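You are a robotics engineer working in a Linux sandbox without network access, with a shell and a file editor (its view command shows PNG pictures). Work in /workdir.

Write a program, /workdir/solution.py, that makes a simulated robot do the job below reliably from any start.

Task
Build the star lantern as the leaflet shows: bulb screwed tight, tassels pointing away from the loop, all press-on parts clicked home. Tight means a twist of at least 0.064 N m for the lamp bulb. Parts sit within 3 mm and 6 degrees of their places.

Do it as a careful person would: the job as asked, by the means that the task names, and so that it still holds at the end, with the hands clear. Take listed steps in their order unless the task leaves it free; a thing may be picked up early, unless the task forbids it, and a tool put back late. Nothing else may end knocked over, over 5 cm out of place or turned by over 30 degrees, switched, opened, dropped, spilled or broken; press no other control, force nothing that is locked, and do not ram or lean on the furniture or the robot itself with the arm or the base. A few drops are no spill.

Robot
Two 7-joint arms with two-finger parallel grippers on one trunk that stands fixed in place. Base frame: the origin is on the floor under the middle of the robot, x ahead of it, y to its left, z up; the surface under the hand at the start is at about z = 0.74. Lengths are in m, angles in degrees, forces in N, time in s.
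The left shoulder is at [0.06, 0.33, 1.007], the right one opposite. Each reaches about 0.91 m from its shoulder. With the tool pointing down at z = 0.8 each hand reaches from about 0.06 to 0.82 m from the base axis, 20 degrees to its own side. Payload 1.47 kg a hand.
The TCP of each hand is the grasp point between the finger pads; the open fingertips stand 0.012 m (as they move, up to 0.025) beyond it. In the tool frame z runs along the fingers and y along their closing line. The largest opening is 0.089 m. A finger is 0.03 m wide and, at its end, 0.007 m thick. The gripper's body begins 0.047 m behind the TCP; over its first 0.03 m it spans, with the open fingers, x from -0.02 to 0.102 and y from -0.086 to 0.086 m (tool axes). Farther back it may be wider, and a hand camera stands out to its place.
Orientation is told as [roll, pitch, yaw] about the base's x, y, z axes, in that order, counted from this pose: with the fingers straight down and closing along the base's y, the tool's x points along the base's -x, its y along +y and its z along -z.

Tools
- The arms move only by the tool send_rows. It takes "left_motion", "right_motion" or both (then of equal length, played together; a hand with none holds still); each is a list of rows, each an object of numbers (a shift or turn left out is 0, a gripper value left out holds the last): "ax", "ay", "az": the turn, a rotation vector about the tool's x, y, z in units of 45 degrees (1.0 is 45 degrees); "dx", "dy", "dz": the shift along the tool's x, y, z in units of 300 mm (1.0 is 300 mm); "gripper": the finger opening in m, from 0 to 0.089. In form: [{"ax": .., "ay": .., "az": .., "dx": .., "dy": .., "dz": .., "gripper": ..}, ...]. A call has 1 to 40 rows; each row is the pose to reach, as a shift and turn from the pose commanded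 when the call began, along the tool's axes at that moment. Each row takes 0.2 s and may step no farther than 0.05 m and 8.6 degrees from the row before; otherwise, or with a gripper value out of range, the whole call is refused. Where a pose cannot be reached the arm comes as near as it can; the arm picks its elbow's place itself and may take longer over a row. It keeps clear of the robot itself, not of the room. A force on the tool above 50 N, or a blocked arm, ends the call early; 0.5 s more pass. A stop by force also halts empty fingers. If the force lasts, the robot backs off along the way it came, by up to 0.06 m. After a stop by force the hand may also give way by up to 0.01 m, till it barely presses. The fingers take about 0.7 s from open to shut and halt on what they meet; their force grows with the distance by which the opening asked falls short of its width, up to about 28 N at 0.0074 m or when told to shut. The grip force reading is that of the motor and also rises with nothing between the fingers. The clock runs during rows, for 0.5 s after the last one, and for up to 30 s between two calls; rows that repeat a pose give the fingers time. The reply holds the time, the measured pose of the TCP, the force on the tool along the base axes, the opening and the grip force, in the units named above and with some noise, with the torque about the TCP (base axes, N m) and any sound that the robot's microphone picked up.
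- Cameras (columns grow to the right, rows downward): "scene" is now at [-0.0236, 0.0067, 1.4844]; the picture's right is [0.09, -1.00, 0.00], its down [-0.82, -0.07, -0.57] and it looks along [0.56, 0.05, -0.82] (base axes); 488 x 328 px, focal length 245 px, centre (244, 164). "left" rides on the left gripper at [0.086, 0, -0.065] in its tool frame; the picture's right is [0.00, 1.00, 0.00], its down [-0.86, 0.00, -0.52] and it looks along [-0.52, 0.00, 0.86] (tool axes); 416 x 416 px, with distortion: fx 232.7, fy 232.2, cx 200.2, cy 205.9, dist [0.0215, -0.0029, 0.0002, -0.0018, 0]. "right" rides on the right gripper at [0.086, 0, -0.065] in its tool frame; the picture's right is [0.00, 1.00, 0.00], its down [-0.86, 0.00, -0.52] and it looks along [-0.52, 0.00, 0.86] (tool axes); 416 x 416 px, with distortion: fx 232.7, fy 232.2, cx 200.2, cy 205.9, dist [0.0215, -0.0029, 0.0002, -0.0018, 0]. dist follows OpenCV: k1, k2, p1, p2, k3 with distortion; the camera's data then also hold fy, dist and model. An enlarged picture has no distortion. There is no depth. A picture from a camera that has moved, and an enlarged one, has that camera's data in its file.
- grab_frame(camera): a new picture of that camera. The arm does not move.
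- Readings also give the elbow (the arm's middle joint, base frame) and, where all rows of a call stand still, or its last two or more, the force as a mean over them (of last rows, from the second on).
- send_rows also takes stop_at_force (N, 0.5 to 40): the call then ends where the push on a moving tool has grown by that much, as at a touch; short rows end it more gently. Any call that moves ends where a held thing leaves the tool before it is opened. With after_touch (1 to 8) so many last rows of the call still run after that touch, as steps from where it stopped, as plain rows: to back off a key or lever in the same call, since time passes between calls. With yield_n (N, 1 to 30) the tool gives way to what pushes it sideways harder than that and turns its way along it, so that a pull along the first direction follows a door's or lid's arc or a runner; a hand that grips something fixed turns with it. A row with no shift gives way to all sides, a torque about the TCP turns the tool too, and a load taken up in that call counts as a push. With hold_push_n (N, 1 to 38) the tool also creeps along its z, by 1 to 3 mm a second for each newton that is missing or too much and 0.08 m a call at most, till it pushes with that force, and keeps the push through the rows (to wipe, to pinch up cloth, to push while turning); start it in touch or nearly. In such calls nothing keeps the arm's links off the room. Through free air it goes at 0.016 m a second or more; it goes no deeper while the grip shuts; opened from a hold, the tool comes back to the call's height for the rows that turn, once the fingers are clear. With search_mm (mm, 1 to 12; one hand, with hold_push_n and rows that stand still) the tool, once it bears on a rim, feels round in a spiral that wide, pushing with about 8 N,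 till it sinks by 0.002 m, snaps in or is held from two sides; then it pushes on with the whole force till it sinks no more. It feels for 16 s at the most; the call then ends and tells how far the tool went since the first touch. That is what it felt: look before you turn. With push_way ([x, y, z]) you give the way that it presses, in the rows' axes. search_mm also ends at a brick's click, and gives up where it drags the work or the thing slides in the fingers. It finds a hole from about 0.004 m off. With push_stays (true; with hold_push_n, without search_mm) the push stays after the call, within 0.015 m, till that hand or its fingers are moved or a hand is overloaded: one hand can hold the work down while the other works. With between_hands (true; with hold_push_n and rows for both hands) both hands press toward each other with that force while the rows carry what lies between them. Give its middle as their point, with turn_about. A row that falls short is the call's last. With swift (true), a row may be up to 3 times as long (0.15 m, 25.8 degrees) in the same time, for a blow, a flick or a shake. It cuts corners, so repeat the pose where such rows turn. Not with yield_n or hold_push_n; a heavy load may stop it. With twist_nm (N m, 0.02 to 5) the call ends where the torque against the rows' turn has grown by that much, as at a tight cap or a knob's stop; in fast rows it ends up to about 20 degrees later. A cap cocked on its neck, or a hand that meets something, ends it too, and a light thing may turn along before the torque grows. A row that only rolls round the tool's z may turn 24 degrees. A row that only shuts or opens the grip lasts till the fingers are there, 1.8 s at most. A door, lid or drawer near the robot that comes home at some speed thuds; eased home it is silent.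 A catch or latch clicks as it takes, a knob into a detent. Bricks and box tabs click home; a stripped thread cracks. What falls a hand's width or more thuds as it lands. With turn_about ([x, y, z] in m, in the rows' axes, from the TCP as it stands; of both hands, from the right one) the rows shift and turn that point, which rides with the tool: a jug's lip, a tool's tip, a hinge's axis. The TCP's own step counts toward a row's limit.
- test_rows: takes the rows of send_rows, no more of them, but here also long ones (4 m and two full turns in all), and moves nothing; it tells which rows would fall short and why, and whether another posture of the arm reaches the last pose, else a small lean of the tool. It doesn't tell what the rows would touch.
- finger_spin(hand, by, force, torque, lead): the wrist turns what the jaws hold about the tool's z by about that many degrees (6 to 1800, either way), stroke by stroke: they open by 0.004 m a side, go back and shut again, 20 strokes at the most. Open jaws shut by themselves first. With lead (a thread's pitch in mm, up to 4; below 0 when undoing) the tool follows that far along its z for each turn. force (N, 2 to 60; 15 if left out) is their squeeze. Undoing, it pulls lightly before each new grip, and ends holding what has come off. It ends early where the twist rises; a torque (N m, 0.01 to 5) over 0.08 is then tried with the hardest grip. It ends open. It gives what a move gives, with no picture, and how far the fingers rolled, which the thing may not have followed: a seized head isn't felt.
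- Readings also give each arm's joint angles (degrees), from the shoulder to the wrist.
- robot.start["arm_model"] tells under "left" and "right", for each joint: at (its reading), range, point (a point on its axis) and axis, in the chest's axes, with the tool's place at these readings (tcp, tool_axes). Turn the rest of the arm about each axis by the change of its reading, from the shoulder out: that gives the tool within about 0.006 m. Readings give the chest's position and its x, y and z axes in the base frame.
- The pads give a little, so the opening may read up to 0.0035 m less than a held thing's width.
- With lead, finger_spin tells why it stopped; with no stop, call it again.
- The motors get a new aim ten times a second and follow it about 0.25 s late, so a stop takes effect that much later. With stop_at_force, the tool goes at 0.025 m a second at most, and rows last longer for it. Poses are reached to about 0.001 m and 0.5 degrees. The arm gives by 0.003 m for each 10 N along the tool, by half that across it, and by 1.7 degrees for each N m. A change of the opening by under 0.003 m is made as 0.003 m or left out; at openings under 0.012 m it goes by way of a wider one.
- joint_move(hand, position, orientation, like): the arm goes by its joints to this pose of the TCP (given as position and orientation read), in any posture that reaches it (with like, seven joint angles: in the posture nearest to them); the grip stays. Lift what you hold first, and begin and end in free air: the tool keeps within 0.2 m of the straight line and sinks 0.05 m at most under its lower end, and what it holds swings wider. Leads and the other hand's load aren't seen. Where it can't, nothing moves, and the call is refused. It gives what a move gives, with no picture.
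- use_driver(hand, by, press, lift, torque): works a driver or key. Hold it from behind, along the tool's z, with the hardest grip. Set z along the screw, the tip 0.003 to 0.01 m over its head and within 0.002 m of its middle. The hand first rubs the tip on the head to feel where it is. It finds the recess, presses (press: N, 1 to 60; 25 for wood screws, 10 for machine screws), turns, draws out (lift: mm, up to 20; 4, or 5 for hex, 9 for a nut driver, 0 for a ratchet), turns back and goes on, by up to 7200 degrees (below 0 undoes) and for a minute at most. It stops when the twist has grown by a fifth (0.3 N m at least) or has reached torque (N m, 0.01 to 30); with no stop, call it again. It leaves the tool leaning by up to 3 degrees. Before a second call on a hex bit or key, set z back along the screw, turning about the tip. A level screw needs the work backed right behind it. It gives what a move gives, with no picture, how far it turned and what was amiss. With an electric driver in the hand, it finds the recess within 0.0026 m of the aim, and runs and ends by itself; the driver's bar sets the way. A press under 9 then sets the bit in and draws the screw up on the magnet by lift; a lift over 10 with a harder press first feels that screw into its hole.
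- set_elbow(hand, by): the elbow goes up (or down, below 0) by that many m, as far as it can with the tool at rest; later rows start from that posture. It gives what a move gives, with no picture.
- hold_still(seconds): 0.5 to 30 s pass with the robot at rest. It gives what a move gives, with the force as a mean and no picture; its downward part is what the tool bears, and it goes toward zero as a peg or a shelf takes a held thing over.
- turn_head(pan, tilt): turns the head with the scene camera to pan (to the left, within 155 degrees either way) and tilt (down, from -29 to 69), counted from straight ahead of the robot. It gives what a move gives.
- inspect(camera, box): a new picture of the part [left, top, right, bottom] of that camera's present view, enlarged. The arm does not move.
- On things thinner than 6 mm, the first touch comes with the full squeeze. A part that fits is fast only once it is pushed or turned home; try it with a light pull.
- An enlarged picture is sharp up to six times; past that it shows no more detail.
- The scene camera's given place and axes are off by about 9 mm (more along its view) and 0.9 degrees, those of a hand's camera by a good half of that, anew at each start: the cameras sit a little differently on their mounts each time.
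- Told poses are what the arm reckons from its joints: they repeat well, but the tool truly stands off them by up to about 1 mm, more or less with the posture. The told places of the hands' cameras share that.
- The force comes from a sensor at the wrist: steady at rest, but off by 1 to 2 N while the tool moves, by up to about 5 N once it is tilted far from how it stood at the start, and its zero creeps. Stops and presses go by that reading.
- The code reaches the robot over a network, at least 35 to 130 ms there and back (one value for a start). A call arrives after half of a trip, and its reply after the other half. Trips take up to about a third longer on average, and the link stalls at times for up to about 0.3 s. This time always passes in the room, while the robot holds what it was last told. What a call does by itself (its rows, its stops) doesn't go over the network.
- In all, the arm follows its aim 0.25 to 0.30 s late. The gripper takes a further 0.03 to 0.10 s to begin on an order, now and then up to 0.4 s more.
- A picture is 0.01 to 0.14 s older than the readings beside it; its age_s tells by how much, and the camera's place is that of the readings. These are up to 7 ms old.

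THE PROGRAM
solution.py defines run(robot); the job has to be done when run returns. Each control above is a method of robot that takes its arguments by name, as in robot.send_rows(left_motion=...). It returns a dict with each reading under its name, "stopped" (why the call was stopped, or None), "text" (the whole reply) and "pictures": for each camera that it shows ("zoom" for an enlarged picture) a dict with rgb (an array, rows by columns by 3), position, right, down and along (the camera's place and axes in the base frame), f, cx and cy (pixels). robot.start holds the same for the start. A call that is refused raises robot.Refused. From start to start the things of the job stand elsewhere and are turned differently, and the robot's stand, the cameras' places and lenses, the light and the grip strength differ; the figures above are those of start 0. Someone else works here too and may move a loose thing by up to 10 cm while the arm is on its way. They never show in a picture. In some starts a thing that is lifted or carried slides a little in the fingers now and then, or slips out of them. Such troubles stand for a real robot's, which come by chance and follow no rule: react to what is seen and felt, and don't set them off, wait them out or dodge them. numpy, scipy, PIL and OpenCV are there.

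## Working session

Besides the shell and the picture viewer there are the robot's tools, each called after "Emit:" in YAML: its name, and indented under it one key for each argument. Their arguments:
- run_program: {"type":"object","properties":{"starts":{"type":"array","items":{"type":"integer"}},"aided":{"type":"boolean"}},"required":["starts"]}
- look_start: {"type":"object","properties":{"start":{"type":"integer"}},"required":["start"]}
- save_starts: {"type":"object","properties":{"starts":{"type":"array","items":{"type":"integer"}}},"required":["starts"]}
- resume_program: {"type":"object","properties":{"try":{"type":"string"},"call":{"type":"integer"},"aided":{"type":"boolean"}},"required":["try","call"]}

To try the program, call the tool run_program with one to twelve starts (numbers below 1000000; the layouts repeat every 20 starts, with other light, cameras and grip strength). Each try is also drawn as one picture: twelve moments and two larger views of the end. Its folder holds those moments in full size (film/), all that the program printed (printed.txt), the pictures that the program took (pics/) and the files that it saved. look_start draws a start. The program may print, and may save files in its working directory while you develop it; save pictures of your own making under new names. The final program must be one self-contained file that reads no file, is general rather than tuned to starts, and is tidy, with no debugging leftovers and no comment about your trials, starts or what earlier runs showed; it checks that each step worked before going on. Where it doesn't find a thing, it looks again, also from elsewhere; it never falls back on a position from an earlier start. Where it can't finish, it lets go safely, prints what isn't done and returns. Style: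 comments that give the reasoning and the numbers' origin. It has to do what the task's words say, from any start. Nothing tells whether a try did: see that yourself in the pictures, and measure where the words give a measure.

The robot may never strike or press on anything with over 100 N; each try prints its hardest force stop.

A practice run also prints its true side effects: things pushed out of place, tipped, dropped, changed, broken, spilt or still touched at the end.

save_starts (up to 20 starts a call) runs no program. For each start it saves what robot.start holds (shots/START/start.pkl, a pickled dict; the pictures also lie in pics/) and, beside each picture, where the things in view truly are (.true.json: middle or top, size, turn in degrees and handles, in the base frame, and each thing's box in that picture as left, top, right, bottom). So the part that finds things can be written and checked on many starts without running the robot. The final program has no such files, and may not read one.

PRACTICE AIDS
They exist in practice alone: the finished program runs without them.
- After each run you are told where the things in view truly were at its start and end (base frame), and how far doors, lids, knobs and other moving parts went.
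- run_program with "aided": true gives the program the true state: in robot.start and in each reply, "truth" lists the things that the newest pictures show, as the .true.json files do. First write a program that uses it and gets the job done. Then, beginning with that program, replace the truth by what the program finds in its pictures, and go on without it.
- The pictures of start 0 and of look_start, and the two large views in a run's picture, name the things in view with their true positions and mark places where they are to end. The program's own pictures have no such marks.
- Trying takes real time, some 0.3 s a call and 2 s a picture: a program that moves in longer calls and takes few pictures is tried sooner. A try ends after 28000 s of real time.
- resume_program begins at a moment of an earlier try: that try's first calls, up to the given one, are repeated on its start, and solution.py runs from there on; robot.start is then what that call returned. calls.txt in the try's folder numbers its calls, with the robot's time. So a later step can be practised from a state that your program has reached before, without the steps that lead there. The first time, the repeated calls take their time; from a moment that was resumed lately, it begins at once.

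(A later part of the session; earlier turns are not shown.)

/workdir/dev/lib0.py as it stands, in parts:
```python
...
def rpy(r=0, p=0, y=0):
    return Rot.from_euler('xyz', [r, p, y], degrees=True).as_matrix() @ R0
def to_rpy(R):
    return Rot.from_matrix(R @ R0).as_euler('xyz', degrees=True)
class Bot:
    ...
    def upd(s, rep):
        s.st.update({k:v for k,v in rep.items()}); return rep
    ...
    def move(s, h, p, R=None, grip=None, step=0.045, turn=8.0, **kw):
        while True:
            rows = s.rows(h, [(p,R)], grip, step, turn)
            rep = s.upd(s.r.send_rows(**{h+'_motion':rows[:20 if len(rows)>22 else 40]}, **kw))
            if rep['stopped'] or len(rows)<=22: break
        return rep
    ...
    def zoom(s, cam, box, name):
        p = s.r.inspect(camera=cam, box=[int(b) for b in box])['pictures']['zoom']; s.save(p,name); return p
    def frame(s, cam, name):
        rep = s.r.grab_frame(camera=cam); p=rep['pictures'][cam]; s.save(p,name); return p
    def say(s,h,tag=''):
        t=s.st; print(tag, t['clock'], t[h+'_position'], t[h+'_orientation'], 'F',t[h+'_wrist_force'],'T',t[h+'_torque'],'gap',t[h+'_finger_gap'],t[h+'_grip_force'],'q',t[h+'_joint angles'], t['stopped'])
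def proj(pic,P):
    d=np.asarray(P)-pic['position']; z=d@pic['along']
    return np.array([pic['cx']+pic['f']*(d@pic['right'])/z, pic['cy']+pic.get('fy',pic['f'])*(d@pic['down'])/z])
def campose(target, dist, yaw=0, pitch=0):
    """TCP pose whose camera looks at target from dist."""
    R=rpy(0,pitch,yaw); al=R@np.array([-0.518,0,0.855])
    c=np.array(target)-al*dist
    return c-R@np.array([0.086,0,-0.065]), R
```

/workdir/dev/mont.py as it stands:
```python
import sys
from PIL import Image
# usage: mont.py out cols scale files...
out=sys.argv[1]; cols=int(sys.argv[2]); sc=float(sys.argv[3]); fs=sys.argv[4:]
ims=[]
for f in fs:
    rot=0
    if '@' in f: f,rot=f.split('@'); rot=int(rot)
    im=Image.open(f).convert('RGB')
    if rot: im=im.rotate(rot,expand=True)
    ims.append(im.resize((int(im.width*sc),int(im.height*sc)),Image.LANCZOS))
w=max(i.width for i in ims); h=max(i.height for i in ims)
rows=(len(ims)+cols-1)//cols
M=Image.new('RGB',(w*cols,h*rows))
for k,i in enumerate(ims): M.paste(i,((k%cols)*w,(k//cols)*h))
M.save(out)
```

```bash
cd /workdir; cat > dev/kin.py <<'EOF'
def rot(axis, deg):
    return Rot.from_rotvec(np.radians(deg) * np.asarray(axis, float)).as_matrix()
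class Chain:
    def __init__(s, model, chest):
        s.at = np.array(model['at']); s.range = np.array(model['range'])
        ax = np.array(model['axis']); s.axis = ax / np.linalg.norm(ax, axis=1)[:, None]
        s.point = np.array(model['point']) + chest; s.tcp = np.array(model['tcp']) + chest
        s.R = Rot.from_matrix(np.array(model['tool_axes']).T).as_matrix()
        s.K = np.array([np.cross(np.eye(3), a) for a in s.axis]); s.KK = s.K @ s.K
        s.sign = np.sign(s.axis[0][2])
    def fk(s, q):
        a = np.radians(q - s.at)[:, None, None]
        Q = np.eye(3) + np.sin(a) * s.K + (1 - np.cos(a)) * s.KK
        R, t = np.eye(3), np.zeros(3); pts = np.empty((7, 3)); axs = np.empty((7, 3))
        for i in range(7):
            pts[i] = R @ s.point[i] + t; axs[i] = R @ s.axis[i]
            R = R @ Q[i]; t = pts[i] - R @ s.point[i]
        return R @ s.tcp + t, R @ s.R, pts, axs
    def ik(s, p, R, q):
        q = np.array(q, float); free = [0, 1, 3, 4, 5, 6]
        for _ in range(40):
            t, Q, pts, axs = s.fk(q)
            e = np.r_[p - t, 0.2 * Rot.from_matrix(R @ Q.T).as_rotvec()]
            if np.linalg.norm(e) < 1e-4:
                return (q + 180) % 360 - 180
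            J = np.c_[np.cross(axs, t - pts), 0.2 * axs].T[:, free]
            d = np.degrees(np.linalg.solve(J.T @ J + 1e-5 * np.eye(6), J.T @ e))
            q[free] += d * min(1, 25 / np.abs(d).max())
    def natural(s, p, R, sw=0):
        w = p - 0.247 * R[:, 2] - s.point[0]
        az = np.degrees(np.arctan2(w[1], w[0]))
        q = np.array([s.sign * az - sw, 0, sw, 130, 0, 50, 0.0])
        best = min((np.linalg.norm(s.fk(q + [0,0,0,0,0,0,a])[1] - R), a) for a in range(-180, 180, 30))
        q[6] = best[1]
        return s.ik(p, R, q)
EOF
cat > dev/t.py <<'EOF'
exec(open('dev/lib0.py').read()); exec(open('dev/kin.py').read())
np.set_printoptions(precision=1,suppress=True)
d=pickle.load(open('shots/0/start.pkl','rb'))
for h in ('left','right'):
    c=Chain(d['arm_model'][h],np.array([0,0,1.007]))
    sg=1 if h=='right' else -1
    for p in ([0.5,-0.33,0.8],[0.25,-0.33,0.77],[0.76,-0.33,0.77],[0.5,0.1,0.8],[0.3,0.1,0.9],[0.5,-0.33,1.05]):
        p=np.array(p)*[1,sg,1]
        t=time.time(); print(h,p,[c.natural(p,rpy(0,pt,0)) for pt in (0,-15)],round(time.time()-t,3))
EOF
python3 dev/t.py
```

```text
left [0.5 0.3 0.8] [array([  0. ,  10.7,   0. , 134.7,   0. ,  34.5, 180. ]), array([  0. ,   6.1,   0. , 148. ,   0. ,  10.9, 180. ])] 0.003
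left [0.2 0.3 0.8] [array([  -0. ,  -33.5,    0. , -175.1,    0. ,   28.6,  180. ]), array([  -0. ,  -62.5,    0. , -160. ,    0. ,   27.5,  180. ])] 0.003
left [0.8 0.3 0.8] [array([  0. ,  61.7,   0. ,  54.8,   0. ,  63.6, 180. ]), array([  0. ,  49.1,   0. ,  82.7,   0. ,  33.2, 180. ])] 0.003
left [ 0.5 -0.1  0.8] [array([  44.3,   38.8,    0. ,   90.3,    0. ,   50.9, -135.7]), array([  46.8,   33.4,    0. ,  102.7,  -19.2,   34.9, -118.3])] 0.002
left [ 0.3 -0.1  0.9] [array([  60.8,    8.5,    0. ,  118.1,    0. ,   53.4, -119.2]), array([  65.5,    5. ,    0. ,  124.8,  -19.3,   45.5, -101.4])] 0.002
left [0.5 0.3 1.1] [array([  0. ,  -7.7,   0. , 111.7,   0. ,  76. , 180. ]), array([  0. , -19.2,   0. , 127.2,   0. ,  57. , 180. ])] 0.002
right [ 0.5 -0.3  0.8] [array([  0. ,  10.7,   0. , 134.8,   0. ,  34.5, 180. ]), array([  0. ,   6.1,   0. , 148. ,   0. ,  10.9, 180. ])] 0.003
right [ 0.2 -0.3  0.8] [array([   0. ,  -33.6,    0. , -175.1,    0. ,   28.7,  180. ]), array([   0. ,  -63.1,    0. , -159.9,    0. ,   28. ,  180. ])] 0.003
right [ 0.8 -0.3  0.8] [array([  0. ,  61.6,   0. ,  54.8,   0. ,  63.5, 180. ]), array([  0. ,  49.1,   0. ,  82.7,   0. ,  33.2, 180. ])] 0.003
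right [0.5 0.1 0.8] [array([  44.3,   38.8,    0. ,   90.3,    0. ,   50.9, -135.7]), array([  46.8,   33.4,    0. ,  102.7,  -19.2,   34.9, -118.3])] 0.003
right [0.3 0.1 0.9] [array([  60.8,    8.5,    0. ,  118.1,    0. ,   53.4, -119.2]), array([  65.6,    5. ,    0. ,  124.8,  -19.3,   45.5, -101.4])] 0.002
right [ 0.5 -0.3  1.1] [array([  0. ,  -7.7,   0. , 111.7,   0. ,  76. , 180. ]), array([  0. , -19.2,   0. , 127.2,   0. ,  57. , 180. ])] 0.003
```

```bash
cd /workdir; cat dev/lib0.py dev/kin.py > solution.py; cat >> solution.py <<'EOF'
def run(robot):
    b=Bot(robot)
    back=[t for t in robot.start['truth'] if t['name']=='lantern back'][0] if isinstance(robot.start['truth'],list) else None
    c=np.array(back['centre']); c[2]=0.75
    C={h:Chain(robot.start['arm_model'][h],np.array([0,0,1.007])) for h in ('left','right')}
    def jm(h,p,R,sw=0):
        q=C[h].natural(np.array(p),R,sw)
        try:
            rep=b.upd(robot.joint_move(hand=h,position=[float(x) for x in p],orientation=[float(x) for x in to_rpy(R)],like=[float(x) for x in q]))
        except robot.Refused as e: print('refused',e); return
        print('want',np.round(p,4),np.round(q,1)); b.say(h,'jm'); return rep
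    jm('left',[0.40,0.45,1.0],rpy(0,0,-90))
    jm('right',[0.40,-0.45,1.0],rpy(0,0,90))
    s=b.frame('scene','S0')
    u,v=proj(s,c+[0.27,0,0.12]); w=s['f']*0.33
    b.zoom('scene',[u-w,v-w*0.67,u+w,v+w*0.67],'leaf')
    u,v=proj(s,c); w=s['f']*0.28
    b.zoom('scene',[u-w,v-w*0.67,u+w,v+w*0.67],'lant')
    b.move('right',[0.40,-0.45,0.9],rpy(0,0,90)); b.say('right')
    b.move('right',[0.50,-0.25,0.9],rpy(0,0,90)); b.say('right')
    b.move('right',[0.40,-0.45,1.0],rpy(0,0,90)); b.say('right')
EOF
```

```text
(no output)
```

Emit:
run_program:
  starts: [3,7,9]
  aided: true

```text
start 3: the program ran to its end; ended at 14 s after 8 calls; force stops 0; side effects: none; picture: runs/007_start3/film.png
truly, at the start (base frame, m): lantern back middle [0.479, -0.043, 0.766], turned -167.0 degrees; star slat middle [0.429, 0.177, 0.757], turned 0.0 degrees; star slat middle [0.436, 0.218, 0.757], turned 0.0 degrees; star slat middle [0.437, 0.265, 0.757], turned 0.0 degrees; star slat middle [0.391, 0.301, 0.757], turned 0.0 degrees; star slat middle [0.396, 0.375, 0.755], turned -15.0 degrees; spacer bead middle [0.286, -0.282, 0.749], turned 66.0 degrees; rosette middle [0.29, -0.446, 0.748], turned -170.0 degrees; rosette middle [0.454, -0.314, 0.748], turned -126.0 degrees; rosette middle [0.563, -0.518, 0.748], turned 90.0 degrees; rosette middle [0.506, -0.481, 0.748], turned 169.0 degrees; rosette middle [0.257, -0.127, 0.75], turned -99.0 degrees; lamp bulb middle [0.278, -0.346, 0.752], turned 154.0 degrees; lamp shade middle [0.408, -0.449, 0.764], turned -140.0 degrees; centre star middle [0.352, -0.539, 0.747], turned -62.0 degrees; tassel middle [0.646, -0.37, 0.749], turned 28.0 degrees
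truly, at the end (base frame, m): lantern back middle [0.479, -0.043, 0.766], turned -167.0 degrees; star slat middle [0.429, 0.177, 0.757], turned 0.0 degrees; star slat middle [0.436, 0.218, 0.757], turned 0.0 degrees; star slat middle [0.437, 0.265, 0.757], turned 0.0 degrees; star slat middle [0.391, 0.301, 0.757], turned 0.0 degrees; star slat middle [0.396, 0.375, 0.755], turned -15.0 degrees; spacer bead middle [0.286, -0.282, 0.749], turned 66.0 degrees; rosette middle [0.29, -0.446, 0.748], turned -170.0 degrees; rosette middle [0.454, -0.314, 0.748], turned -126.0 degrees; rosette middle [0.563, -0.518, 0.748], turned 90.0 degrees; rosette middle [0.506, -0.481, 0.748], turned 169.0 degrees; rosette middle [0.257, -0.127, 0.75], turned -99.0 degrees; lamp bulb middle [0.278, -0.346, 0.752], turned 154.0 degrees; lamp shade middle [0.408, -0.449, 0.764], turned -140.0 degrees; centre star middle [0.352, -0.539, 0.747], turned -62.0 degrees; tassel middle [0.646, -0.37, 0.749], turned 28.0 degrees
want [0.4  0.45 1.  ] [-19.4 -22.3   0.  133.5  -0.   68.9  70.6]
jm 4.8 [0.4002, 0.4503, 0.9996] [-0.2, 0.0, -89.9] F [0.1, -0.1, -0.1] T [0.01, 0.02, 0.0] gap 0.0888 0.0 q [-21.3, -22.2, 1.6, 133.3, 0.6, 69.0, 70.1] None
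want [ 0.4  -0.45  1.  ] [-19.4 -22.3   0.  133.5   0.   68.9  70.5]
jm 7.0 [0.3998, -0.4496, 0.9999] [0.0, 0.0, 90.1] F [-0.2, -0.1, -0.1] T [0.0, -0.04, 0.01] gap 0.0888 0.0 q [-19.5, -22.4, 0.0, 133.6, 0.1, 68.9, 70.4] None
 8.8 [0.4, -0.4501, 0.8995] [0.1, -0.1, 89.9] F [0.2, 0.5, 0.1] T [-0.09, 0.03, 0.0] gap 0.0888 0.0 q [-19.6, -15.7, 0.1, 145.0, 0.2, 50.9, 70.5] None
 11.2 [0.5003, -0.2517, 0.9005] [0.0, -0.1, 90.0] F [0.1, 0.1, -0.3] T [-0.03, 0.01, 0.01] gap 0.0888 0.0 q [-7.2, 0.5, 17.3, 128.0, 0.0, 51.5, 100.1] None
 14.0 [0.3998, -0.4482, 0.9998] [-0.1, 0.3, 90.0] F [0.0, 0.0, -0.2] T [-0.01, 0.01, 0.0] gap 0.0888 0.0 q [-18.5, -22.7, -0.4, 133.8, -0.4, 68.7, 71.3] None

start 7: the program ran to its end; ended at 17 s after 8 calls; force stops 0; side effects: none; picture: runs/007_start7/film.png
truly, at the start (base frame, m): lantern back middle [0.579, 0.05, 0.766], turned -90.0 degrees; star slat middle [0.49, 0.272, 0.757], turned -4.0 degrees; star slat middle [0.533, 0.321, 0.757], turned 0.0 degrees; star slat middle [0.537, 0.365, 0.757], turned 0.0 degrees; star slat middle [0.567, 0.402, 0.757], turned 0.0 degrees; star slat middle [0.614, 0.5, 0.743], turned -22.0 degrees; spacer bead middle [0.587, -0.215, 0.749], turned 45.0 degrees; rosette middle [0.483, -0.17, 0.748], turned 15.0 degrees; rosette middle [0.6, -0.427, 0.748], turned -160.0 degrees; rosette middle [0.44, -0.266, 0.748], turned -161.0 degrees; rosette middle [0.767, -0.196, 0.748], turned 108.0 degrees; rosette middle [0.534, -0.268, 0.748], turned 69.0 degrees; lamp bulb middle [0.639, -0.294, 0.752], turned -37.0 degrees; lamp shade middle [0.781, -0.277, 0.764], turned 177.0 degrees; centre star middle [0.37, -0.202, 0.747], turned 116.0 degrees; tassel middle [0.434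, -0.361, 0.749], turned -174.0 degrees
truly, at the end (base frame, m): lantern back middle [0.579, 0.05, 0.766], turned -90.0 degrees; star slat middle [0.49, 0.272, 0.757], turned -4.0 degrees; star slat middle [0.533, 0.321, 0.757], turned 0.0 degrees; star slat middle [0.537, 0.365, 0.757], turned 0.0 degrees; star slat middle [0.567, 0.402, 0.757], turned 0.0 degrees; star slat middle [0.614, 0.5, 0.743], turned -22.0 degrees; spacer bead middle [0.587, -0.215, 0.749], turned 45.0 degrees; rosette middle [0.483, -0.17, 0.748], turned 15.0 degrees; rosette middle [0.6, -0.427, 0.748], turned -160.0 degrees; rosette middle [0.44, -0.266, 0.748], turned -161.0 degrees; rosette middle [0.767, -0.196, 0.748], turned 108.0 degrees; rosette middle [0.534, -0.268, 0.748], turned 69.0 degrees; lamp bulb middle [0.639, -0.294, 0.752], turned -37.0 degrees; lamp shade middle [0.781, -0.277, 0.764], turned 177.0 degrees; centre star middle [0.37, -0.202, 0.747], turned 116.0 degrees; tassel middle [0.434, -0.361, 0.749], turned -174.0 degrees
want [0.4  0.45 1.  ] [-19.5 -22.3   0.  133.5  -0.   68.9  70.5]
jm 5.0 [0.4001, 0.4505, 1.0] [0.2, -0.1, -90.0] F [0.0, -0.5, 0.0] T [0.09, 0.0, 0.0] gap 0.0889 0.1 q [-19.5, -22.5, -0.1, 133.6, 0.2, 68.7, 70.4] None
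want [ 0.4  -0.45  1.  ] [-19.4 -22.3   0.  133.5  -0.   68.9  70.6]
jm 10.2 [0.4001, -0.45, 0.9997] [0.0, 0.0, 90.1] F [0.1, -0.1, 0.4] T [0.01, 0.01, 0.0] gap 0.0889 0.0 q [-19.5, -22.3, 0.0, 133.5, 0.0, 68.8, 70.5] None
 12.1 [0.3996, -0.4499, 0.9] [0.1, 0.0, 90.2] F [-0.3, 0.1, 0.6] T [-0.01, -0.06, 0.0] gap 0.0889 0.1 q [-19.5, -15.9, 0.0, 145.1, 0.0, 50.9, 70.4] None
 13.9 [0.5012, -0.2495, 0.9006] [0.0, 0.0, 90.1] F [-0.1, -0.1, 0.1] T [0.02, -0.02, 0.0] gap 0.0889 0.1 q [-7.0, 0.7, 17.3, 127.8, -0.3, 51.6, 100.5] None
 16.6 [0.3994, -0.4505, 0.9996] [0.0, 0.0, 89.6] F [0.3, -0.2, -0.1] T [0.02, 0.04, 0.0] gap 0.0889 0.0 q [-18.5, -22.5, -0.9, 133.6, -0.4, 68.8, 71.2] None

start 9: the program ran to its end; ended at 16 s after 8 calls; force stops 0; side effects: none; picture: runs/007_start9/film.png
truly, at the start (base frame, m): lantern back middle [0.629, -0.05, 0.766], turned -90.0 degrees; star slat middle [0.626, 0.154, 0.757], turned -3.0 degrees; star slat middle [0.574, 0.203, 0.757], turned 0.0 degrees; star slat middle [0.587, 0.265, 0.757], turned 0.0 degrees; star slat middle [0.591, 0.302, 0.757], turned 0.0 degrees; star slat middle [0.591, 0.397, 0.748], turned -5.0 degrees; spacer bead middle [0.572, -0.266, 0.749], turned -84.0 degrees; rosette middle [0.729, -0.548, 0.748], turned -11.0 degrees; rosette middle [0.628, -0.576, 0.748], turned -85.0 degrees; rosette middle [0.514, -0.263, 0.748], turned 48.0 degrees; rosette middle [0.594, -0.366, 0.748], turned 138.0 degrees; rosette middle [0.789, -0.257, 0.748], turned 57.0 degrees; lamp bulb middle [0.442, -0.102, 0.754], turned 49.0 degrees; lamp shade middle [0.451, -0.358, 0.764], turned 31.0 degrees; centre star middle [0.788, -0.342, 0.747], turned -172.0 degrees; tassel middle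 [0.418, -0.212, 0.751], turned 132.0 degrees
truly, at the end (base frame, m): lantern back middle [0.629, -0.05, 0.766], turned -90.0 degrees; star slat middle [0.626, 0.154, 0.757], turned -3.0 degrees; star slat middle [0.574, 0.203, 0.757], turned 0.0 degrees; star slat middle [0.587, 0.265, 0.757], turned 0.0 degrees; star slat middle [0.591, 0.302, 0.757], turned 0.0 degrees; star slat middle [0.591, 0.397, 0.748], turned -5.0 degrees; spacer bead middle [0.572, -0.266, 0.749], turned -84.0 degrees; rosette middle [0.729, -0.548, 0.748], turned -11.0 degrees; rosette middle [0.628, -0.576, 0.748], turned -85.0 degrees; rosette middle [0.514, -0.263, 0.748], turned 48.0 degrees; rosette middle [0.594, -0.366, 0.748], turned 138.0 degrees; rosette middle [0.789, -0.257, 0.748], turned 57.0 degrees; lamp bulb middle [0.442, -0.102, 0.754], turned 49.0 degrees; lamp shade middle [0.451, -0.358, 0.764], turned 31.0 degrees; centre star middle [0.788, -0.342, 0.747], turned -172.0 degrees; tassel middle [0.418, -0.212, 0.751], turned 132.0 degrees
want [0.4  0.45 1.  ] [-19.5 -22.3   0.  133.5   0.   68.9  70.5]
jm 5.1 [0.3994, 0.4501, 1.0003] [0.2, 0.0, -90.2] F [-0.1, 0.2, 0.2] T [-0.02, -0.01, 0.0] gap 0.0887 0.1 q [-21.2, -22.6, 1.5, 133.7, 0.7, 68.7, 69.7] None
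want [ 0.4  -0.45  1.  ] [-19.5 -22.4   0.  133.5   0.   68.9  70.5]
jm 10.2 [0.3999, -0.4495, 0.9998] [-0.1, -0.1, 90.1] F [-0.2, 0.2, 0.1] T [-0.03, -0.02, 0.01] gap 0.0887 0.0 q [-19.4, -22.4, 0.0, 133.6, 0.2, 68.8, 70.4] None
 12.0 [0.4003, -0.4506, 0.9004] [0.2, 0.2, 90.1] F [0.2, -0.2, 0.4] T [0.03, 0.01, 0.0] gap 0.0887 0.1 q [-19.5, -15.8, 0.1, 144.9, -0.3, 51.0, 70.7] None
 13.8 [0.5003, -0.2502, 0.9005] [-0.2, -0.1, 90.0] F [-0.3, -0.3, 0.3] T [0.04, -0.04, -0.01] gap 0.0887 0.0 q [-7.1, 0.4, 17.4, 128.2, -0.1, 51.2, 100.4] None
 16.4 [0.4, -0.449, 0.9993] [0.1, 0.0, 89.8] F [-0.3, 0.0, 0.3] T [-0.01, -0.04, 0.01] gap 0.0887 0.0 q [-18.5, -22.3, -0.7, 133.5, -0.3, 68.9, 71.2] None
```

```bash
cd /workdir; python3 dev/mont.py pics/m.png 3 1.3 runs/007_start{3,7,9}/leaf.png runs/007_start{3,7,9}/lant.png
```

```text
(no output)
```

View /workdir/pics/m.png

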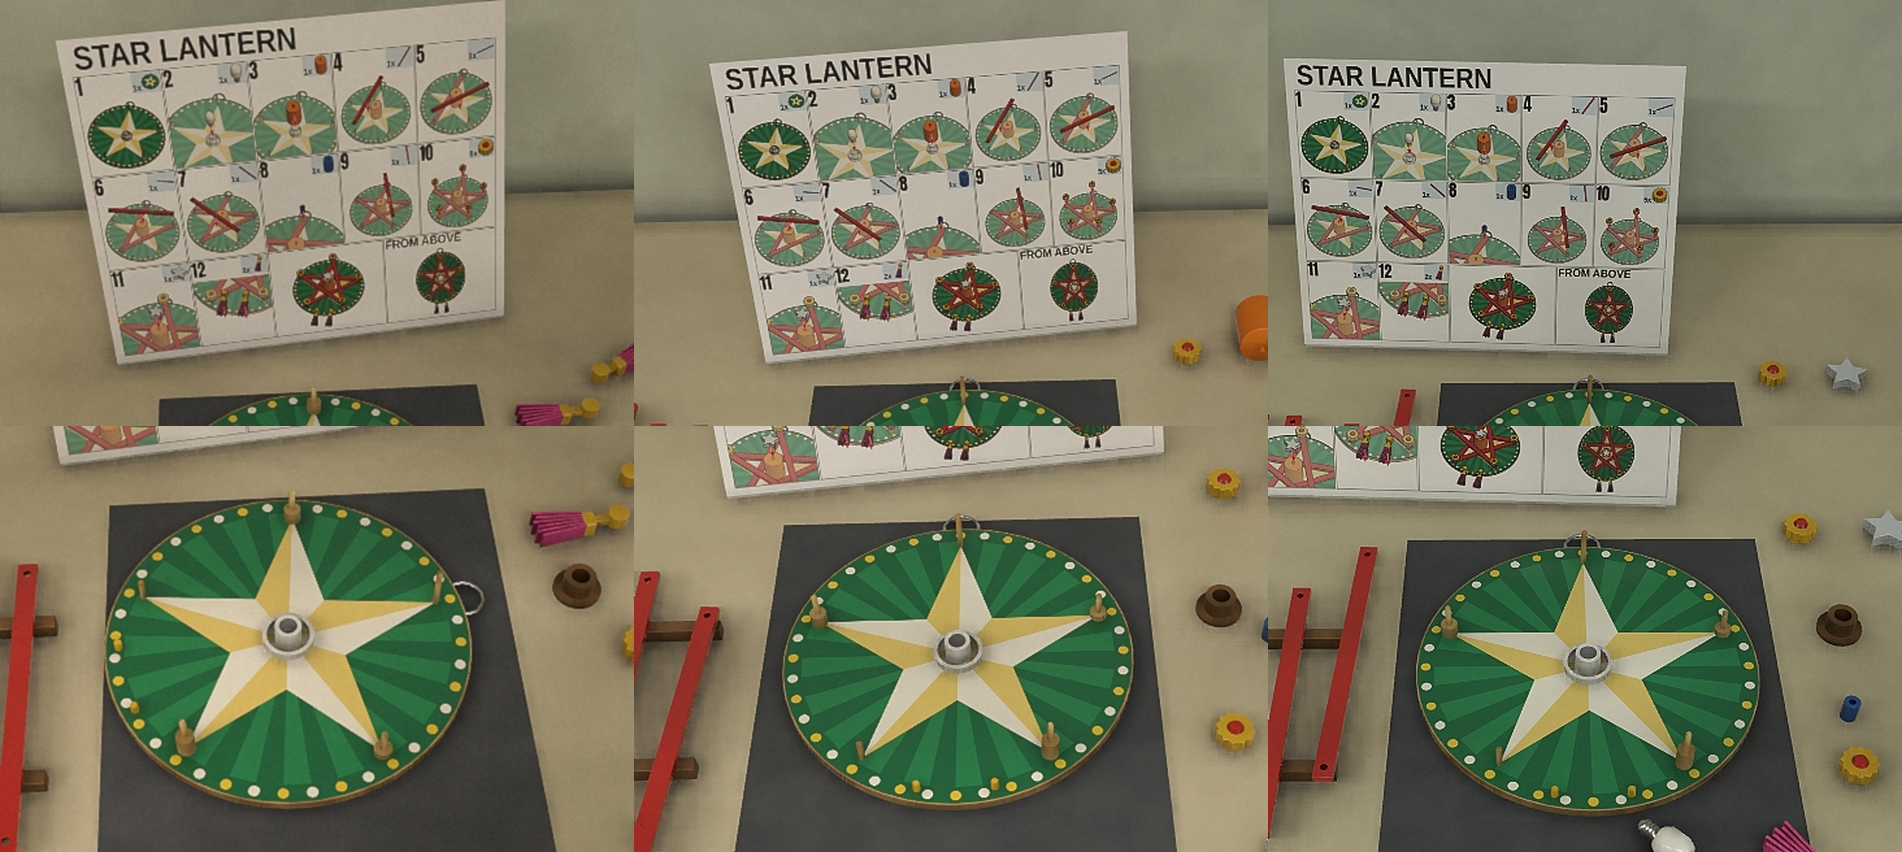

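```bash
cd /workdir; cat dev/lib0.py dev/kin.py > solution.py; cat >> solution.py <<'EOF'
def run(robot):
    b=Bot(robot)
    c=np.array([0.518,0.1,0.75])
    C={h:Chain(robot.start['arm_model'][h],np.array([0,0,1.007])) for h in ('left','right')}
    data=[]
    def jm(h,p,R,sw=0):
        q=C[h].natural(np.array(p),R,sw)
        try:
            rep=b.upd(robot.joint_move(hand=h,position=[float(x) for x in p],orientation=[float(x) for x in to_rpy(R)],like=[float(x) for x in q]))
        except robot.Refused as e: print('refused',e); return
        b.say(h,'jm'); return rep
    def shot(h,box,tag):
        if box is None: rep=robot.grab_frame(camera=h); p=rep['pictures'][h]
        else: rep=robot.inspect(camera=h,box=[int(x) for x in box]); p=rep['pictures']['zoom']
        data.append(dict(h=h,tag=tag,pic=p,st=dict(b.st),keys=list(rep.keys()))); return p
    jm('left',[0.40,0.45,1.0],rpy(0,0,-90))
    for h,sg in (('right',1),('left',-1)):
        for yaw,pt,d in ((0,10,0.30),(60,20,0.28),(120,15,0.30),(170,25,0.33),(100,0,0.22),(20,-10,0.22)):
            p,R=campose(c,d,sg*yaw,pt)
            if not jm(h,p,R): continue
            b.upd(robot.hold_still(seconds=0.5))
            f=shot(h,None,'full'); shot(h,[0,0,416,416],'all'); shot(h,[110,110,290,290],'mid')
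            if d<0.25:
                for k in range(5):
                    a=np.radians(72*k); u,v=proj(f,c+[0.125*np.cos(a),0.125*np.sin(a),0.015])
                    if 40<u<376 and 40<v<376: shot(h,[u-40,v-40,u+40,v+40],f'post{k}')
                u,v=proj(f,c+[0,0,0.01]); shot(h,[u-40,v-40,u+40,v+40],'sock')
        jm(h,[0.40,-sg*0.45,1.0],rpy(0,0,sg*90))
    pickle.dump(data,open('data.pkl','wb')); print(data[0]['keys'])
EOF
```

```text
(no output)
```

Emit:
run_program:
  starts: [0]

```text
start 0: the program crashed; ended at 9 s after 6 calls; force stops 0; side effects: none; picture: runs/008_start0/film.png
truly, at the start (base frame, m): lantern back middle [0.529, 0.1, 0.766], turned -90.0 degrees; star slat middle [0.49, 0.31, 0.757], turned 4.0 degrees; star slat middle [0.51, 0.364, 0.757], turned -1.0 degrees; star slat middle [0.487, 0.415, 0.757], turned 0.0 degrees; star slat middle [0.475, 0.458, 0.757], turned -5.0 degrees; star slat middle [0.449, 0.521, 0.757], turned -5.0 degrees; spacer bead middle [0.642, -0.13, 0.749], turned -30.0 degrees; rosette middle [0.338, 0.037, 0.75], turned -17.0 degrees; rosette middle [0.448, -0.099, 0.748], turned -77.0 degrees; rosette middle [0.594, -0.211, 0.748], turned -70.0 degrees; rosette middle [0.446, -0.164, 0.748], turned 123.0 degrees; rosette middle [0.534, -0.336, 0.748], turned 105.0 degrees; lamp bulb middle [0.364, -0.147, 0.752], turned 95.0 degrees; lamp shade middle [0.675, -0.239, 0.764], turned -62.0 degrees; centre star middle [0.462, -0.232, 0.747], turned 11.0 degrees; tassel middle [0.312, -0.089, 0.75], turned 170.0 degrees
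truly, at the end (base frame, m): lantern back middle [0.529, 0.1, 0.766], turned -90.0 degrees; star slat middle [0.49, 0.31, 0.757], turned 4.0 degrees; star slat middle [0.51, 0.364, 0.757], turned -1.0 degrees; star slat middle [0.487, 0.415, 0.757], turned 0.0 degrees; star slat middle [0.475, 0.458, 0.757], turned -5.0 degrees; star slat middle [0.449, 0.521, 0.757], turned -5.0 degrees; spacer bead middle [0.642, -0.13, 0.749], turned -30.0 degrees; rosette middle [0.338, 0.037, 0.75], turned -17.0 degrees; rosette middle [0.448, -0.099, 0.748], turned -77.0 degrees; rosette middle [0.594, -0.211, 0.748], turned -70.0 degrees; rosette middle [0.446, -0.164, 0.748], turned 123.0 degrees; rosette middle [0.534, -0.336, 0.748], turned 105.0 degrees; lamp bulb middle [0.364, -0.147, 0.752], turned 95.0 degrees; lamp shade middle [0.675, -0.239, 0.764], turned -62.0 degrees; centre star middle [0.462, -0.232, 0.747], turned 11.0 degrees; tassel middle [0.312, -0.089, 0.75], turned 170.0 degrees
jm 4.8 [0.3998, 0.4498, 1.0003] [0.1, -0.1, -89.8] F [-0.1, 0.0, -0.1] T [0.0, -0.01, 0.0] gap 0.0888 0.0 q [-19.0, -22.4, -0.5, 133.5, -0.1, 68.9, 70.8] None
jm 7.5 [0.4828, 0.1002, 0.9504] [0.0, 10.0, 0.1] F [0.6, 0.1, 0.1] T [0.0, 0.09, 0.0] gap 0.0888 0.0 q [43.2, 34.1, -0.4, 71.3, 7.0, 82.0, -138.8] None
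Traceback (most recent call last):
  File "solution.py", line 109, in run
    if not jm(h,p,R): continue
           ~~^^^^^^^
  File "solution.py", line 98, in jm
    rep=b.upd(robot.joint_move(hand=h,position=[float(x) for x in p],orientation=[float(x) for x in to_rpy(R)],like=[float(x) for x in q]))
                                                                                                                                       ^
TypeError: 'NoneType' object is not iterable
```

```bash
cd /workdir; python3 - <<'EOF'
s=open('solution.py').read()
s=s.replace("""        q=C[h].natural(np.array(p),R,sw)
        try:""","""        q=C[h].natural(np.array(p),R,sw)
        if q is None: print('no ik'); return
        try:""").replace("((0,10,0.30),(60,20,0.28),(120,15,0.30),(170,25,0.33),(100,0,0.22),(20,-10,0.22))","((0,10,0.30),(60,5,0.28),(120,15,0.28),(180,25,0.30),(-60,20,0.28),(100,0,0.22),(20,-10,0.22))")
open('solution.py','w').write(s)
EOF
```

```text
(no output)
```

Emit:
run_program:
  starts: [0]
  aided: true

```text
start 0: the program ran to its end; ended at 92 s after 97 calls; force stops 0; side effects: none; picture: runs/009_start0/film.png
truly, at the start (base frame, m): lantern back middle [0.529, 0.1, 0.766], turned -90.0 degrees; star slat middle [0.49, 0.31, 0.757], turned 4.0 degrees; star slat middle [0.51, 0.364, 0.757], turned -1.0 degrees; star slat middle [0.487, 0.415, 0.757], turned 0.0 degrees; star slat middle [0.475, 0.458, 0.757], turned -5.0 degrees; star slat middle [0.449, 0.521, 0.757], turned -5.0 degrees; spacer bead middle [0.642, -0.13, 0.749], turned -30.0 degrees; rosette middle [0.338, 0.037, 0.75], turned -17.0 degrees; rosette middle [0.448, -0.099, 0.748], turned -77.0 degrees; rosette middle [0.594, -0.211, 0.748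], turned -70.0 degrees; rosette middle [0.446, -0.164, 0.748], turned 123.0 degrees; rosette middle [0.534, -0.336, 0.748], turned 105.0 degrees; lamp bulb middle [0.364, -0.147, 0.752], turned 95.0 degrees; lamp shade middle [0.675, -0.239, 0.764], turned -62.0 degrees; centre star middle [0.462, -0.232, 0.747], turned 11.0 degrees; tassel middle [0.312, -0.089, 0.75], turned 170.0 degrees
truly, at the end (base frame, m): lantern back middle [0.529, 0.1, 0.766], turned -90.0 degrees; star slat middle [0.49, 0.31, 0.757], turned 4.0 degrees; star slat middle [0.51, 0.364, 0.757], turned -1.0 degrees; star slat middle [0.487, 0.415, 0.757], turned 0.0 degrees; star slat middle [0.475, 0.458, 0.757], turned -5.0 degrees; star slat middle [0.449, 0.521, 0.757], turned -5.0 degrees; rosette middle [0.338, 0.037, 0.75], turned -17.0 degrees; rosette middle [0.448, -0.099, 0.748], turned -77.0 degrees; rosette middle [0.594, -0.211, 0.748], turned -70.0 degrees; rosette middle [0.446, -0.164, 0.748], turned 123.0 degrees; rosette middle [0.534, -0.336, 0.748], turned 105.0 degrees; lamp bulb middle [0.364, -0.147, 0.752], turned 95.0 degrees; lamp shade middle [0.675, -0.239, 0.764], turned -62.0 degrees; centre star middle [0.462, -0.232, 0.747], turned 11.0 degrees; tassel middle [0.312, -0.089, 0.75], turned 170.0 degrees; tassel middle [0.335, -0.416, 0.749], turned -123.0 degrees
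T [0.03, 0.05, 0.01] gap 0.0888 0.0 q [43.3, 34.1, -0.7, 71.5, 7.3, 81.9, -138.9] None
jm 15.4 [0.4962, 0.0616, 0.9286] [0.2, 4.9, 59.8] F [0.0, 0.2, -0.1] T [-0.03, 0.01, 0.01] gap 0.0888 0.0 q [44.7, 28.2, -3.0, 84.4, 0.1, 72.1, 162.2] None
jm 18.4 [0.5238, 0.0899, 0.9338] [0.1, 14.9, 120.2] F [-0.2, -0.3, -0.3] T [0.03, -0.03, 0.0] gap 0.0888 0.0 q [47.3, 36.7, 0.0, 71.2, -14.6, 77.2, 111.1] None
jm 21.3 [0.5001, 0.0996, 0.9527] [0.3, 25.1, -179.8] F [-1.0, -0.2, -0.2] T [0.02, -0.15, 0.01] gap 0.0888 0.0 q [49.5, 17.8, 0.1, 102.6, -26.9, 46.2, 66.0] None
jm 26.4 [0.52, 0.0963, 0.9341] [-0.1, 19.8, -60.0] F [0.3, 0.0, -0.2] T [0.03, 0.04, 0.03] gap 0.0888 0.1 q [34.5, 30.6, 2.3, 82.9, 20.4, 65.7, -91.9] None
jm 32.6 [0.5227, 0.0729, 0.8736] [0.1, -0.1, 100.0] F [-0.1, 0.1, 0.1] T [0.0, 0.0, 0.0] gap 0.0888 0.0 q [41.9, 32.7, -1.1, 87.4, 0.8, 60.0, 120.6] None
jm 40.2 [0.4722, 0.0831, 0.8662] [0.1, -10.0, 20.0] F [-0.5, 0.1, -0.1] T [-0.02, -0.08, 0.0] gap 0.0888 0.0 q [44.9, 21.9, 1.5, 108.2, -7.4, 41.1, -148.6] None
jm 46.8 [0.4, -0.4504, 0.9996] [0.0, 0.1, 89.9] F [0.1, -0.1, -0.3] T [0.01, 0.01, 0.01] gap 0.0888 0.0 q [-19.6, -22.4, 0.1, 133.6, 0.0, 68.8, 70.6] None
jm 52.0 [0.4824, 0.1002, 0.9507] [0.0, 9.9, 0.1] F [0.0, -0.1, 0.2] T [0.01, 0.0, 0.0] gap 0.0888 0.0 q [21.3, 9.9, 5.6, 106.3, 3.6, 72.7, -154.4] None
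jm 59.8 [0.4965, 0.1375, 0.9289] [-0.1, 4.9, -59.8] F [0.3, -0.3, -0.1] T [0.04, 0.05, 0.01] gap 0.0888 0.1 q [27.9, 6.6, -3.1, 114.8, -2.7, 62.7, 146.4] None
jm 62.7 [0.5237, 0.1102, 0.9338] [-0.1, 15.0, -120.0] F [0.1, 0.2, 0.0] T [-0.02, 0.01, 0.0] gap 0.0888 0.1 q [29.4, 10.3, 2.0, 110.8, -17.7, 60.6, 100.3] None
jm 65.7 [0.4994, 0.0997, 0.9527] [0.1, 24.9, -179.9] F [0.1, 0.1, 0.0] T [-0.01, 0.02, 0.0] gap 0.0888 0.1 q [27.7, -6.4, 3.1, 134.2, -22.9, 32.6, 48.1] None
jm 70.9 [0.5197, 0.103, 0.9337] [0.1, 20.3, 59.9] F [0.2, 0.3, 0.0] T [-0.04, 0.03, 0.0] gap 0.0888 0.0 q [15.6, 12.8, 2.9, 107.5, 21.1, 65.6, -111.6] None
jm 77.1 [0.523, 0.1277, 0.8735] [0.2, 0.1, -100.0] F [0.2, -0.3, 0.1] T [0.05, 0.03, 0.01] gap 0.0888 0.0 q [25.4, 12.9, -1.8, 117.2, 0.4, 49.8, 103.4] None
jm 84.7 [0.472, 0.1169, 0.8667] [-0.2, -10.0, -19.8] F [0.4, -0.3, 0.0] T [0.05, 0.06, 0.0] gap 0.0888 0.1 q [14.9, 1.4, 12.7, 136.6, -2.7, 32.2, -170.1] None
jm 91.7 [0.4003, 0.4501, 1.0001] [-0.1, 0.1, -90.0] F [0.3, -0.1, -0.1] T [0.02, 0.05, 0.0] gap 0.0888 0.1 q [-20.8, -22.2, 1.3, 133.3, 0.4, 69.0, 70.2] None
['stopped', 'text', 'taken', 'truth', 'pictures']
```

```bash
cd /workdir; cat > dev/ba.py <<'EOF'
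exec(open('dev/lib0.py').read())
import cv2
from scipy.optimize import least_squares
from scipy import ndimage as ndi
np.set_printoptions(precision=4,suppress=True,linewidth=150)
data=pickle.load(open('runs/009_start0/data.pkl','rb'))
def axes(p): return Rot.from_matrix(np.c_[p['right'],p['down'],p['along']]).as_matrix()
def rays(p,uv):
    uv=np.asarray(uv,float).reshape(-1,2)
    K=np.array([[p['f'],0,p['cx']],[0,p.get('fy',p['f']),p['cy']],[0,0,1]])
    n=cv2.undistortPoints(uv[:,None],K,np.array(p.get('dist',np.zeros(5)),float))[:,0]
    return n
def blobs(p):
    im=p['rgb'].astype(np.float32)
    green=(im[...,1]>1.25*im[...,0])&(im[...,1]>1.1*im[...,2])
    lab,n=ndi.label(~green); out=[]
    for i,sl in enumerate(ndi.find_objects(lab)):
        m=lab[sl]==i+1
        if not 8<m.sum()<3000: continue
        y0,y1,x0,x1=sl[0].start-2,sl[0].stop+2,sl[1].start-2,sl[1].stop+2
        if min(y0,x0)<0 or y1>416 or x1>416: continue
        r=im[y0:y1,x0:x1,0]; M=ndi.binary_dilation(lab[y0:y1,x0:x1]==i+1,iterations=1)
        bg=np.median(r[~M]); fg=np.percentile(r[M],85)
        w=np.clip((r-bg)/(fg-bg),0,1)*M
        yy,xx=np.mgrid[y0:y1,x0:x1]
        out.append(((w*xx).sum()/w.sum(),(w*yy).sum()/w.sum(),w.sum()))
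    return np.array(out)
c=np.array([0.518,0.1,0.75])
if __name__=='__main__':
  obs=[]
  for d in data:
    if d['tag'] not in('full','all','mid'): continue
    p=d['pic']; B=blobs(p)
    if len(B)==0: continue
    n=rays(p,B[:,:2]); D=np.c_[n,np.ones(len(n))]@axes(p).T
    P=p['position']+D*((0.75-p['position'][2])/D[:,2])[:,None]
    r=np.hypot(*(P-c)[:,:2].T); a=np.degrees(np.arctan2(*(P-c)[:,1::-1].T))
    k=(abs(r-0.137)<0.01)
    if d is data[0]: print(np.sort(a[k]).round(1), r[k].mean(), {a:b for a,b in p.items() if a!='rgb'}); print({a:b for a,b in data[1]['pic'].items() if a!='rgb'})
    obs.append((d,B[k],a[k]))
  pickle.dump(obs,open('dev/obs.pkl','wb'))
EOF
python3 dev/ba.py
```

```text
[-179.2 -169.1 -161.3 -152.4 -134.6 -116.8 -107.9   99.8  108.9  136.   145.   153.9  162.9  170.6] 0.13524178443722948 {'position': array([0.4081, 0.1009, 1.0295]), 'right': array([-0.0001,  1.    ,  0.0016]), 'down': array([ 0.9322, -0.0004,  0.362 ]), 'along': array([ 0.362 ,  0.0015, -0.9322]), 'f': 232.7, 'cx': 200.2, 'cy': 205.9, 'fy': 232.2, 'dist': array([ 0.0215, -0.0029,  0.0002, -0.0018,  0.    ]), 'model': 'radial', 'age_s': 0.036}
{'position': array([0.4081, 0.1009, 1.0295]), 'right': array([-0.0001,  1.    ,  0.0016]), 'down': array([ 0.9322, -0.0004,  0.362 ]), 'along': array([ 0.362 ,  0.0015, -0.9322]), 'f': 235.7, 'cx': 199.3, 'cy': 206.0, 'age_s': 0.053}
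```

```bash
cd /workdir; cat > dev/ba.py <<'EOF'
exec(open('dev/lib0.py').read())
import cv2
from scipy.optimize import least_squares
np.set_printoptions(precision=4,suppress=True,linewidth=150)
data=pickle.load(open('runs/009_start0/data.pkl','rb'))
def axes(p): return Rot.from_matrix(np.c_[p['right'],p['down'],p['along']]).as_matrix()
def project(p,pos,A,P,off=0.5,fs=1):
    d=(P-pos)@A
    return np.stack([p['cx']-off+fs*p['f']*d[...,0]/d[...,2],p['cy']-off+fs*p['f']*d[...,1]/d[...,2]],-1)
def sample(im,uv):
    return cv2.remap(im,uv[...,0].astype(np.float32),uv[...,1].astype(np.float32),cv2.INTER_LINEAR,borderMode=cv2.BORDER_CONSTANT)
c=np.array([0.518,0.1,0.75])
def dots(p,pos,A,R=0.136,rng=0.009,step=0.0004,rd=0.004):
    im=p['rgb'].astype(np.float32)
    nt=int(0.0064/step); g=np.arange(-nt,nt+1)*step; rr=np.hypot(*np.meshgrid(g,g))
    tm=np.clip((rd-rr)/0.001+0.5,0,1).astype(np.float32); mask=(rr<=0.0064).astype(np.float32)
    n=nt+int(rng/step); g=np.arange(-n,n+1)*step; X,Y=np.meshgrid(g,g); out=[]
    for k in range(40):
        a=np.radians(9*k); P0=c+[R*np.cos(a),R*np.sin(a),0]
        uv=project(p,pos,A,P0+np.stack([X,Y,0*X],-1))
        pa=sample(im,uv)[...,0].copy()
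        if pa.max()==0: continue
        s=np.nan_to_num(cv2.matchTemplate(pa,tm,cv2.TM_CCOEFF_NORMED,mask=mask),posinf=0,neginf=0)
        j,i=np.unravel_index(s.argmax(),s.shape)
        if s[j,i]<0.9 or not(0<i<len(s)-1 and 0<j<len(s)-1): continue
        dx=0.5*(s[j,i-1]-s[j,i+1])/(s[j,i-1]-2*s[j,i]+s[j,i+1]); dy=0.5*(s[j-1,i]-s[j+1,i])/(s[j-1,i]-2*s[j,i]+s[j+1,i])
        P=P0+[(i+dx-(n-nt))*step,(j+dy-(n-nt))*step,0]
        out.append((k,*project(p,pos,A,P),s[j,i]))
    return np.array(out).reshape(-1,4)
obs=[]
for d in data:
    if d['tag']=='full': continue
    p=d['pic']; o=dots(p,p['position'],axes(p))
    if len(o): obs.append((d,o))
print([(d['tag'],len(o)) for d,o in obs])
def cam(d,x):
    p=d['pic']; A=axes(p); e=x[0:6] if d['h']=='right' else x[6:12]
    return p['position']+A@e[:3], A@Rot.from_rotvec(e[3:]).as_matrix()
def model(k,x):
    a=np.radians(9*k)+x[15]; return c+x[12:15]+np.c_[x[16]*np.cos(a),x[16]*np.sin(a),0*a]
def res(x,each=False):
    r=[(project(d['pic'],*cam(d,x),model(o[:,0],x))-o[:,1:3])/d['pic']['f']*250 for d,o in obs]
    return r if each else np.concatenate(r).ravel()
x=np.zeros(17); x[16]=0.136
x=least_squares(res,x,loss='soft_l1',f_scale=0.3,x_scale=0.01).x
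print('right',x[:3]*1e3,np.degrees(x[3:6]),'left',x[6:9]*1e3,np.degrees(x[9:12]),'lant',x[12:15]*1e3,np.degrees(x[15]),x[16])
for (d,o),r in zip(obs,res(x,True)):
    s=''
    if len(o)>15:
        p=d['pic']; pos,A=cam(d,x)
        f=lambda e:(project(p,pos+e[:3],Rot.from_rotvec(e[3:]).as_matrix()@A,model(o[:,0],x))-o[:,1:3]).ravel()
        q=least_squares(f,np.zeros(6),x_scale=0.01,loss='soft_l1',f_scale=0.2); s=f'pnp rms {q.fun.std():.3f} {q.x[:3]*1e3} {np.degrees(q.x[3:])}'
    print(d['h'],d['tag'],len(o),r.mean(0),r.std(0),s)
pickle.dump(x,open('dev/x.pkl','wb'))
EOF
python3 dev/ba.py
```

```text
[('all', 36), ('mid', 14), ('all', 37), ('mid', 11), ('all', 34), ('mid', 6), ('all', 36), ('mid', 9), ('all', 36), ('mid', 6), ('all', 29), ('mid', 2), ('post0', 4), ('post1', 4), ('post2', 2), ('post3', 1), ('post4', 3), ('all', 34), ('mid', 10), ('post0', 4), ('post1', 4), ('post2', 3), ('post3', 3), ('post4', 3), ('all', 36), ('mid', 14), ('all', 35), ('mid', 13), ('all', 33), ('mid', 5), ('all', 36), ('mid', 11), ('all', 36), ('mid', 7), ('all', 30), ('mid', 3), ('post0', 3), ('post1', 3), ('post2', 1), ('post3', 2), ('post4', 4), ('all', 33), ('mid', 10), ('post0', 4), ('post1', 3), ('post2', 3), ('post3', 2), ('post4', 4)]
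right [-0.8965  1.0834 -6.4632] [0.2647 0.5048 0.1783] left [-0.105  -2.972  -6.6069] [-0.4963  0.677  -0.3637] lant [-0.1093  0.322   0.0366] 0.06532397121903503 0.13778789985164683
right all 36 [-0.1754  0.3313] [0.1078 0.1298] pnp rms 0.045 [ 0.5044 -0.4508 -0.1664] [ 0.0449  0.0067 -0.0025]
right mid 14 [-0.0816  0.3424] [0.048  0.0753] 
right all 37 [-0.2004 -0.1202] [0.0645 0.0923] pnp rms 0.058 [ 0.1151 -0.529  -0.1375] [ 0.0615 -0.0016 -0.0021]
right mid 11 [-0.1314 -0.0049] [0.0729 0.0837] 
right all 34 [-0.0903 -0.3066] [0.077  0.1386] pnp rms 0.057 [ 0.538  -1.0581 -0.2573] [0.1529 0.0505 0.0167]
right mid 6 [ 0.0721 -0.3065] [0.1165 0.395 ] 
right all 36 [ 0.0489 -0.4497] [0.0869 0.0978] pnp rms 0.066 [ 0.6895 -0.7093 -0.0868] [0.1138 0.0244 0.0319]
right mid 9 [ 0.1279 -0.3697] [0.0858 0.1277] 
right all 36 [0.5235 0.1289] [0.0795 0.0976] pnp rms 0.044 [ 0.9181  0.0586 -0.1091] [0.0147 0.0616 0.0239]
right mid 6 [0.6065 0.1569] [0.0359 0.088 ] 
right all 29 [-0.1162 -0.35  ] [0.0976 0.2527] pnp rms 0.101 [ 0.2622 -0.6953 -0.3156] [0.1175 0.028  0.0138]
right mid 2 [-0.0599  0.0178] [0.0694 0.0523] 
right post0 4 [-0.0176 -0.2703] [0.0663 0.0469] 
right post1 4 [0.0348 0.0813] [0.0472 0.0428] 
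right post2 2 [0.1399 0.0828] [0.0086 0.0194] 
right post3 1 [ 0.1671 -0.2141] [0. 0.] 
right post4 3 [ 0.0755 -0.4164] [0.0401 0.1857] 
right all 34 [0.0515 0.3731] [0.1528 0.1942] pnp rms 0.080 [ 0.2698 -0.1171 -0.0347] [ 0.0722 -0.0022  0.0052]
right mid 10 [0.0848 0.2981] [0.0511 0.0521] 
right post0 4 [0.1075 0.2642] [0.0332 0.0248] 
right post1 4 [0.1383 0.377 ] [0.0523 0.0222] 
right post2 3 [0.0901 0.4852] [0.0406 0.0755] 
right post3 3 [0.2004 0.4847] [0.054  0.4391] 
right post4 3 [0.2563 0.2432] [0.0894 0.0064] 
left all 36 [ 0.0496 -0.2791] [0.0833 0.0687] pnp rms 0.045 [ 0.4917 -0.02    0.2836] [ 0.0182  0.1552 -0.0133]
left mid 14 [ 0.0991 -0.1906] [0.1445 0.0593] 
left all 35 [ 0.0345 -0.0428] [0.0845 0.0897] pnp rms 0.054 [ 0.5908 -0.2266  0.3362] [ 0.0658  0.1213 -0.0006]
left mid 13 [ 0.1089 -0.0003] [0.1344 0.1454] 
left all 33 [-0.2831  0.0457] [0.0925 0.0769] pnp rms 0.070 [ 0.0092 -0.2963  0.0602] [ 0.0757  0.0578 -0.006 ]
left mid 5 [-0.1446  0.2415] [0.0408 0.0763] 
left all 36 [-0.141   0.8409] [0.071  0.1248] pnp rms 0.068 [-1.1984 -0.2291 -0.0258] [ 0.0676 -0.0263 -0.0052]
left mid 11 [-0.0258  0.9252] [0.0933 0.0727] 
left all 36 [ 0.4888 -0.0429] [0.0739 0.0693] pnp rms 0.052 [-0.1643  0.3563 -0.011 ] [-0.0207  0.0633 -0.006 ]
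left mid 7 [0.5633 0.0454] [0.0784 0.0664] 
left all 30 [-0.3706  0.2185] [0.0869 0.1723] pnp rms 0.081 [ 0.0753 -0.3984  0.1817] [ 0.0724  0.088  -0.033 ]
left mid 3 [-0.275   0.1936] [0.0373 0.1044] 
left post0 3 [-0.336  0.236] [0.0498 0.0796] 
left post1 3 [-0.2651  0.4969] [0.0249 0.1747] 
left post2 1 [-0.5372  0.4577] [0. 0.] 
left post3 2 [-0.2456  0.2837] [0.0017 0.0441] 
left post4 4 [-0.2384  0.1447] [0.0238 0.0327] 
left all 33 [ 0.1106 -0.2967] [0.1495 0.1107] pnp rms 0.086 [0.1735 0.1004 0.1708] [ 0.0301  0.104  -0.0172]
left mid 10 [ 0.0748 -0.2433] [0.06   0.0375] 
left post0 4 [ 0.2087 -0.213 ] [0.0451 0.0229] 
left post1 3 [ 0.2758 -0.1067] [0.0531 0.01  ] 
left post2 3 [ 0.535  -0.2317] [0.2588 0.1191] 
left post3 2 [ 0.3412 -0.0608] [0.1407 0.1876] 
left post4 4 [ 0.1022 -0.2279] [0.0555 0.0142] 
```

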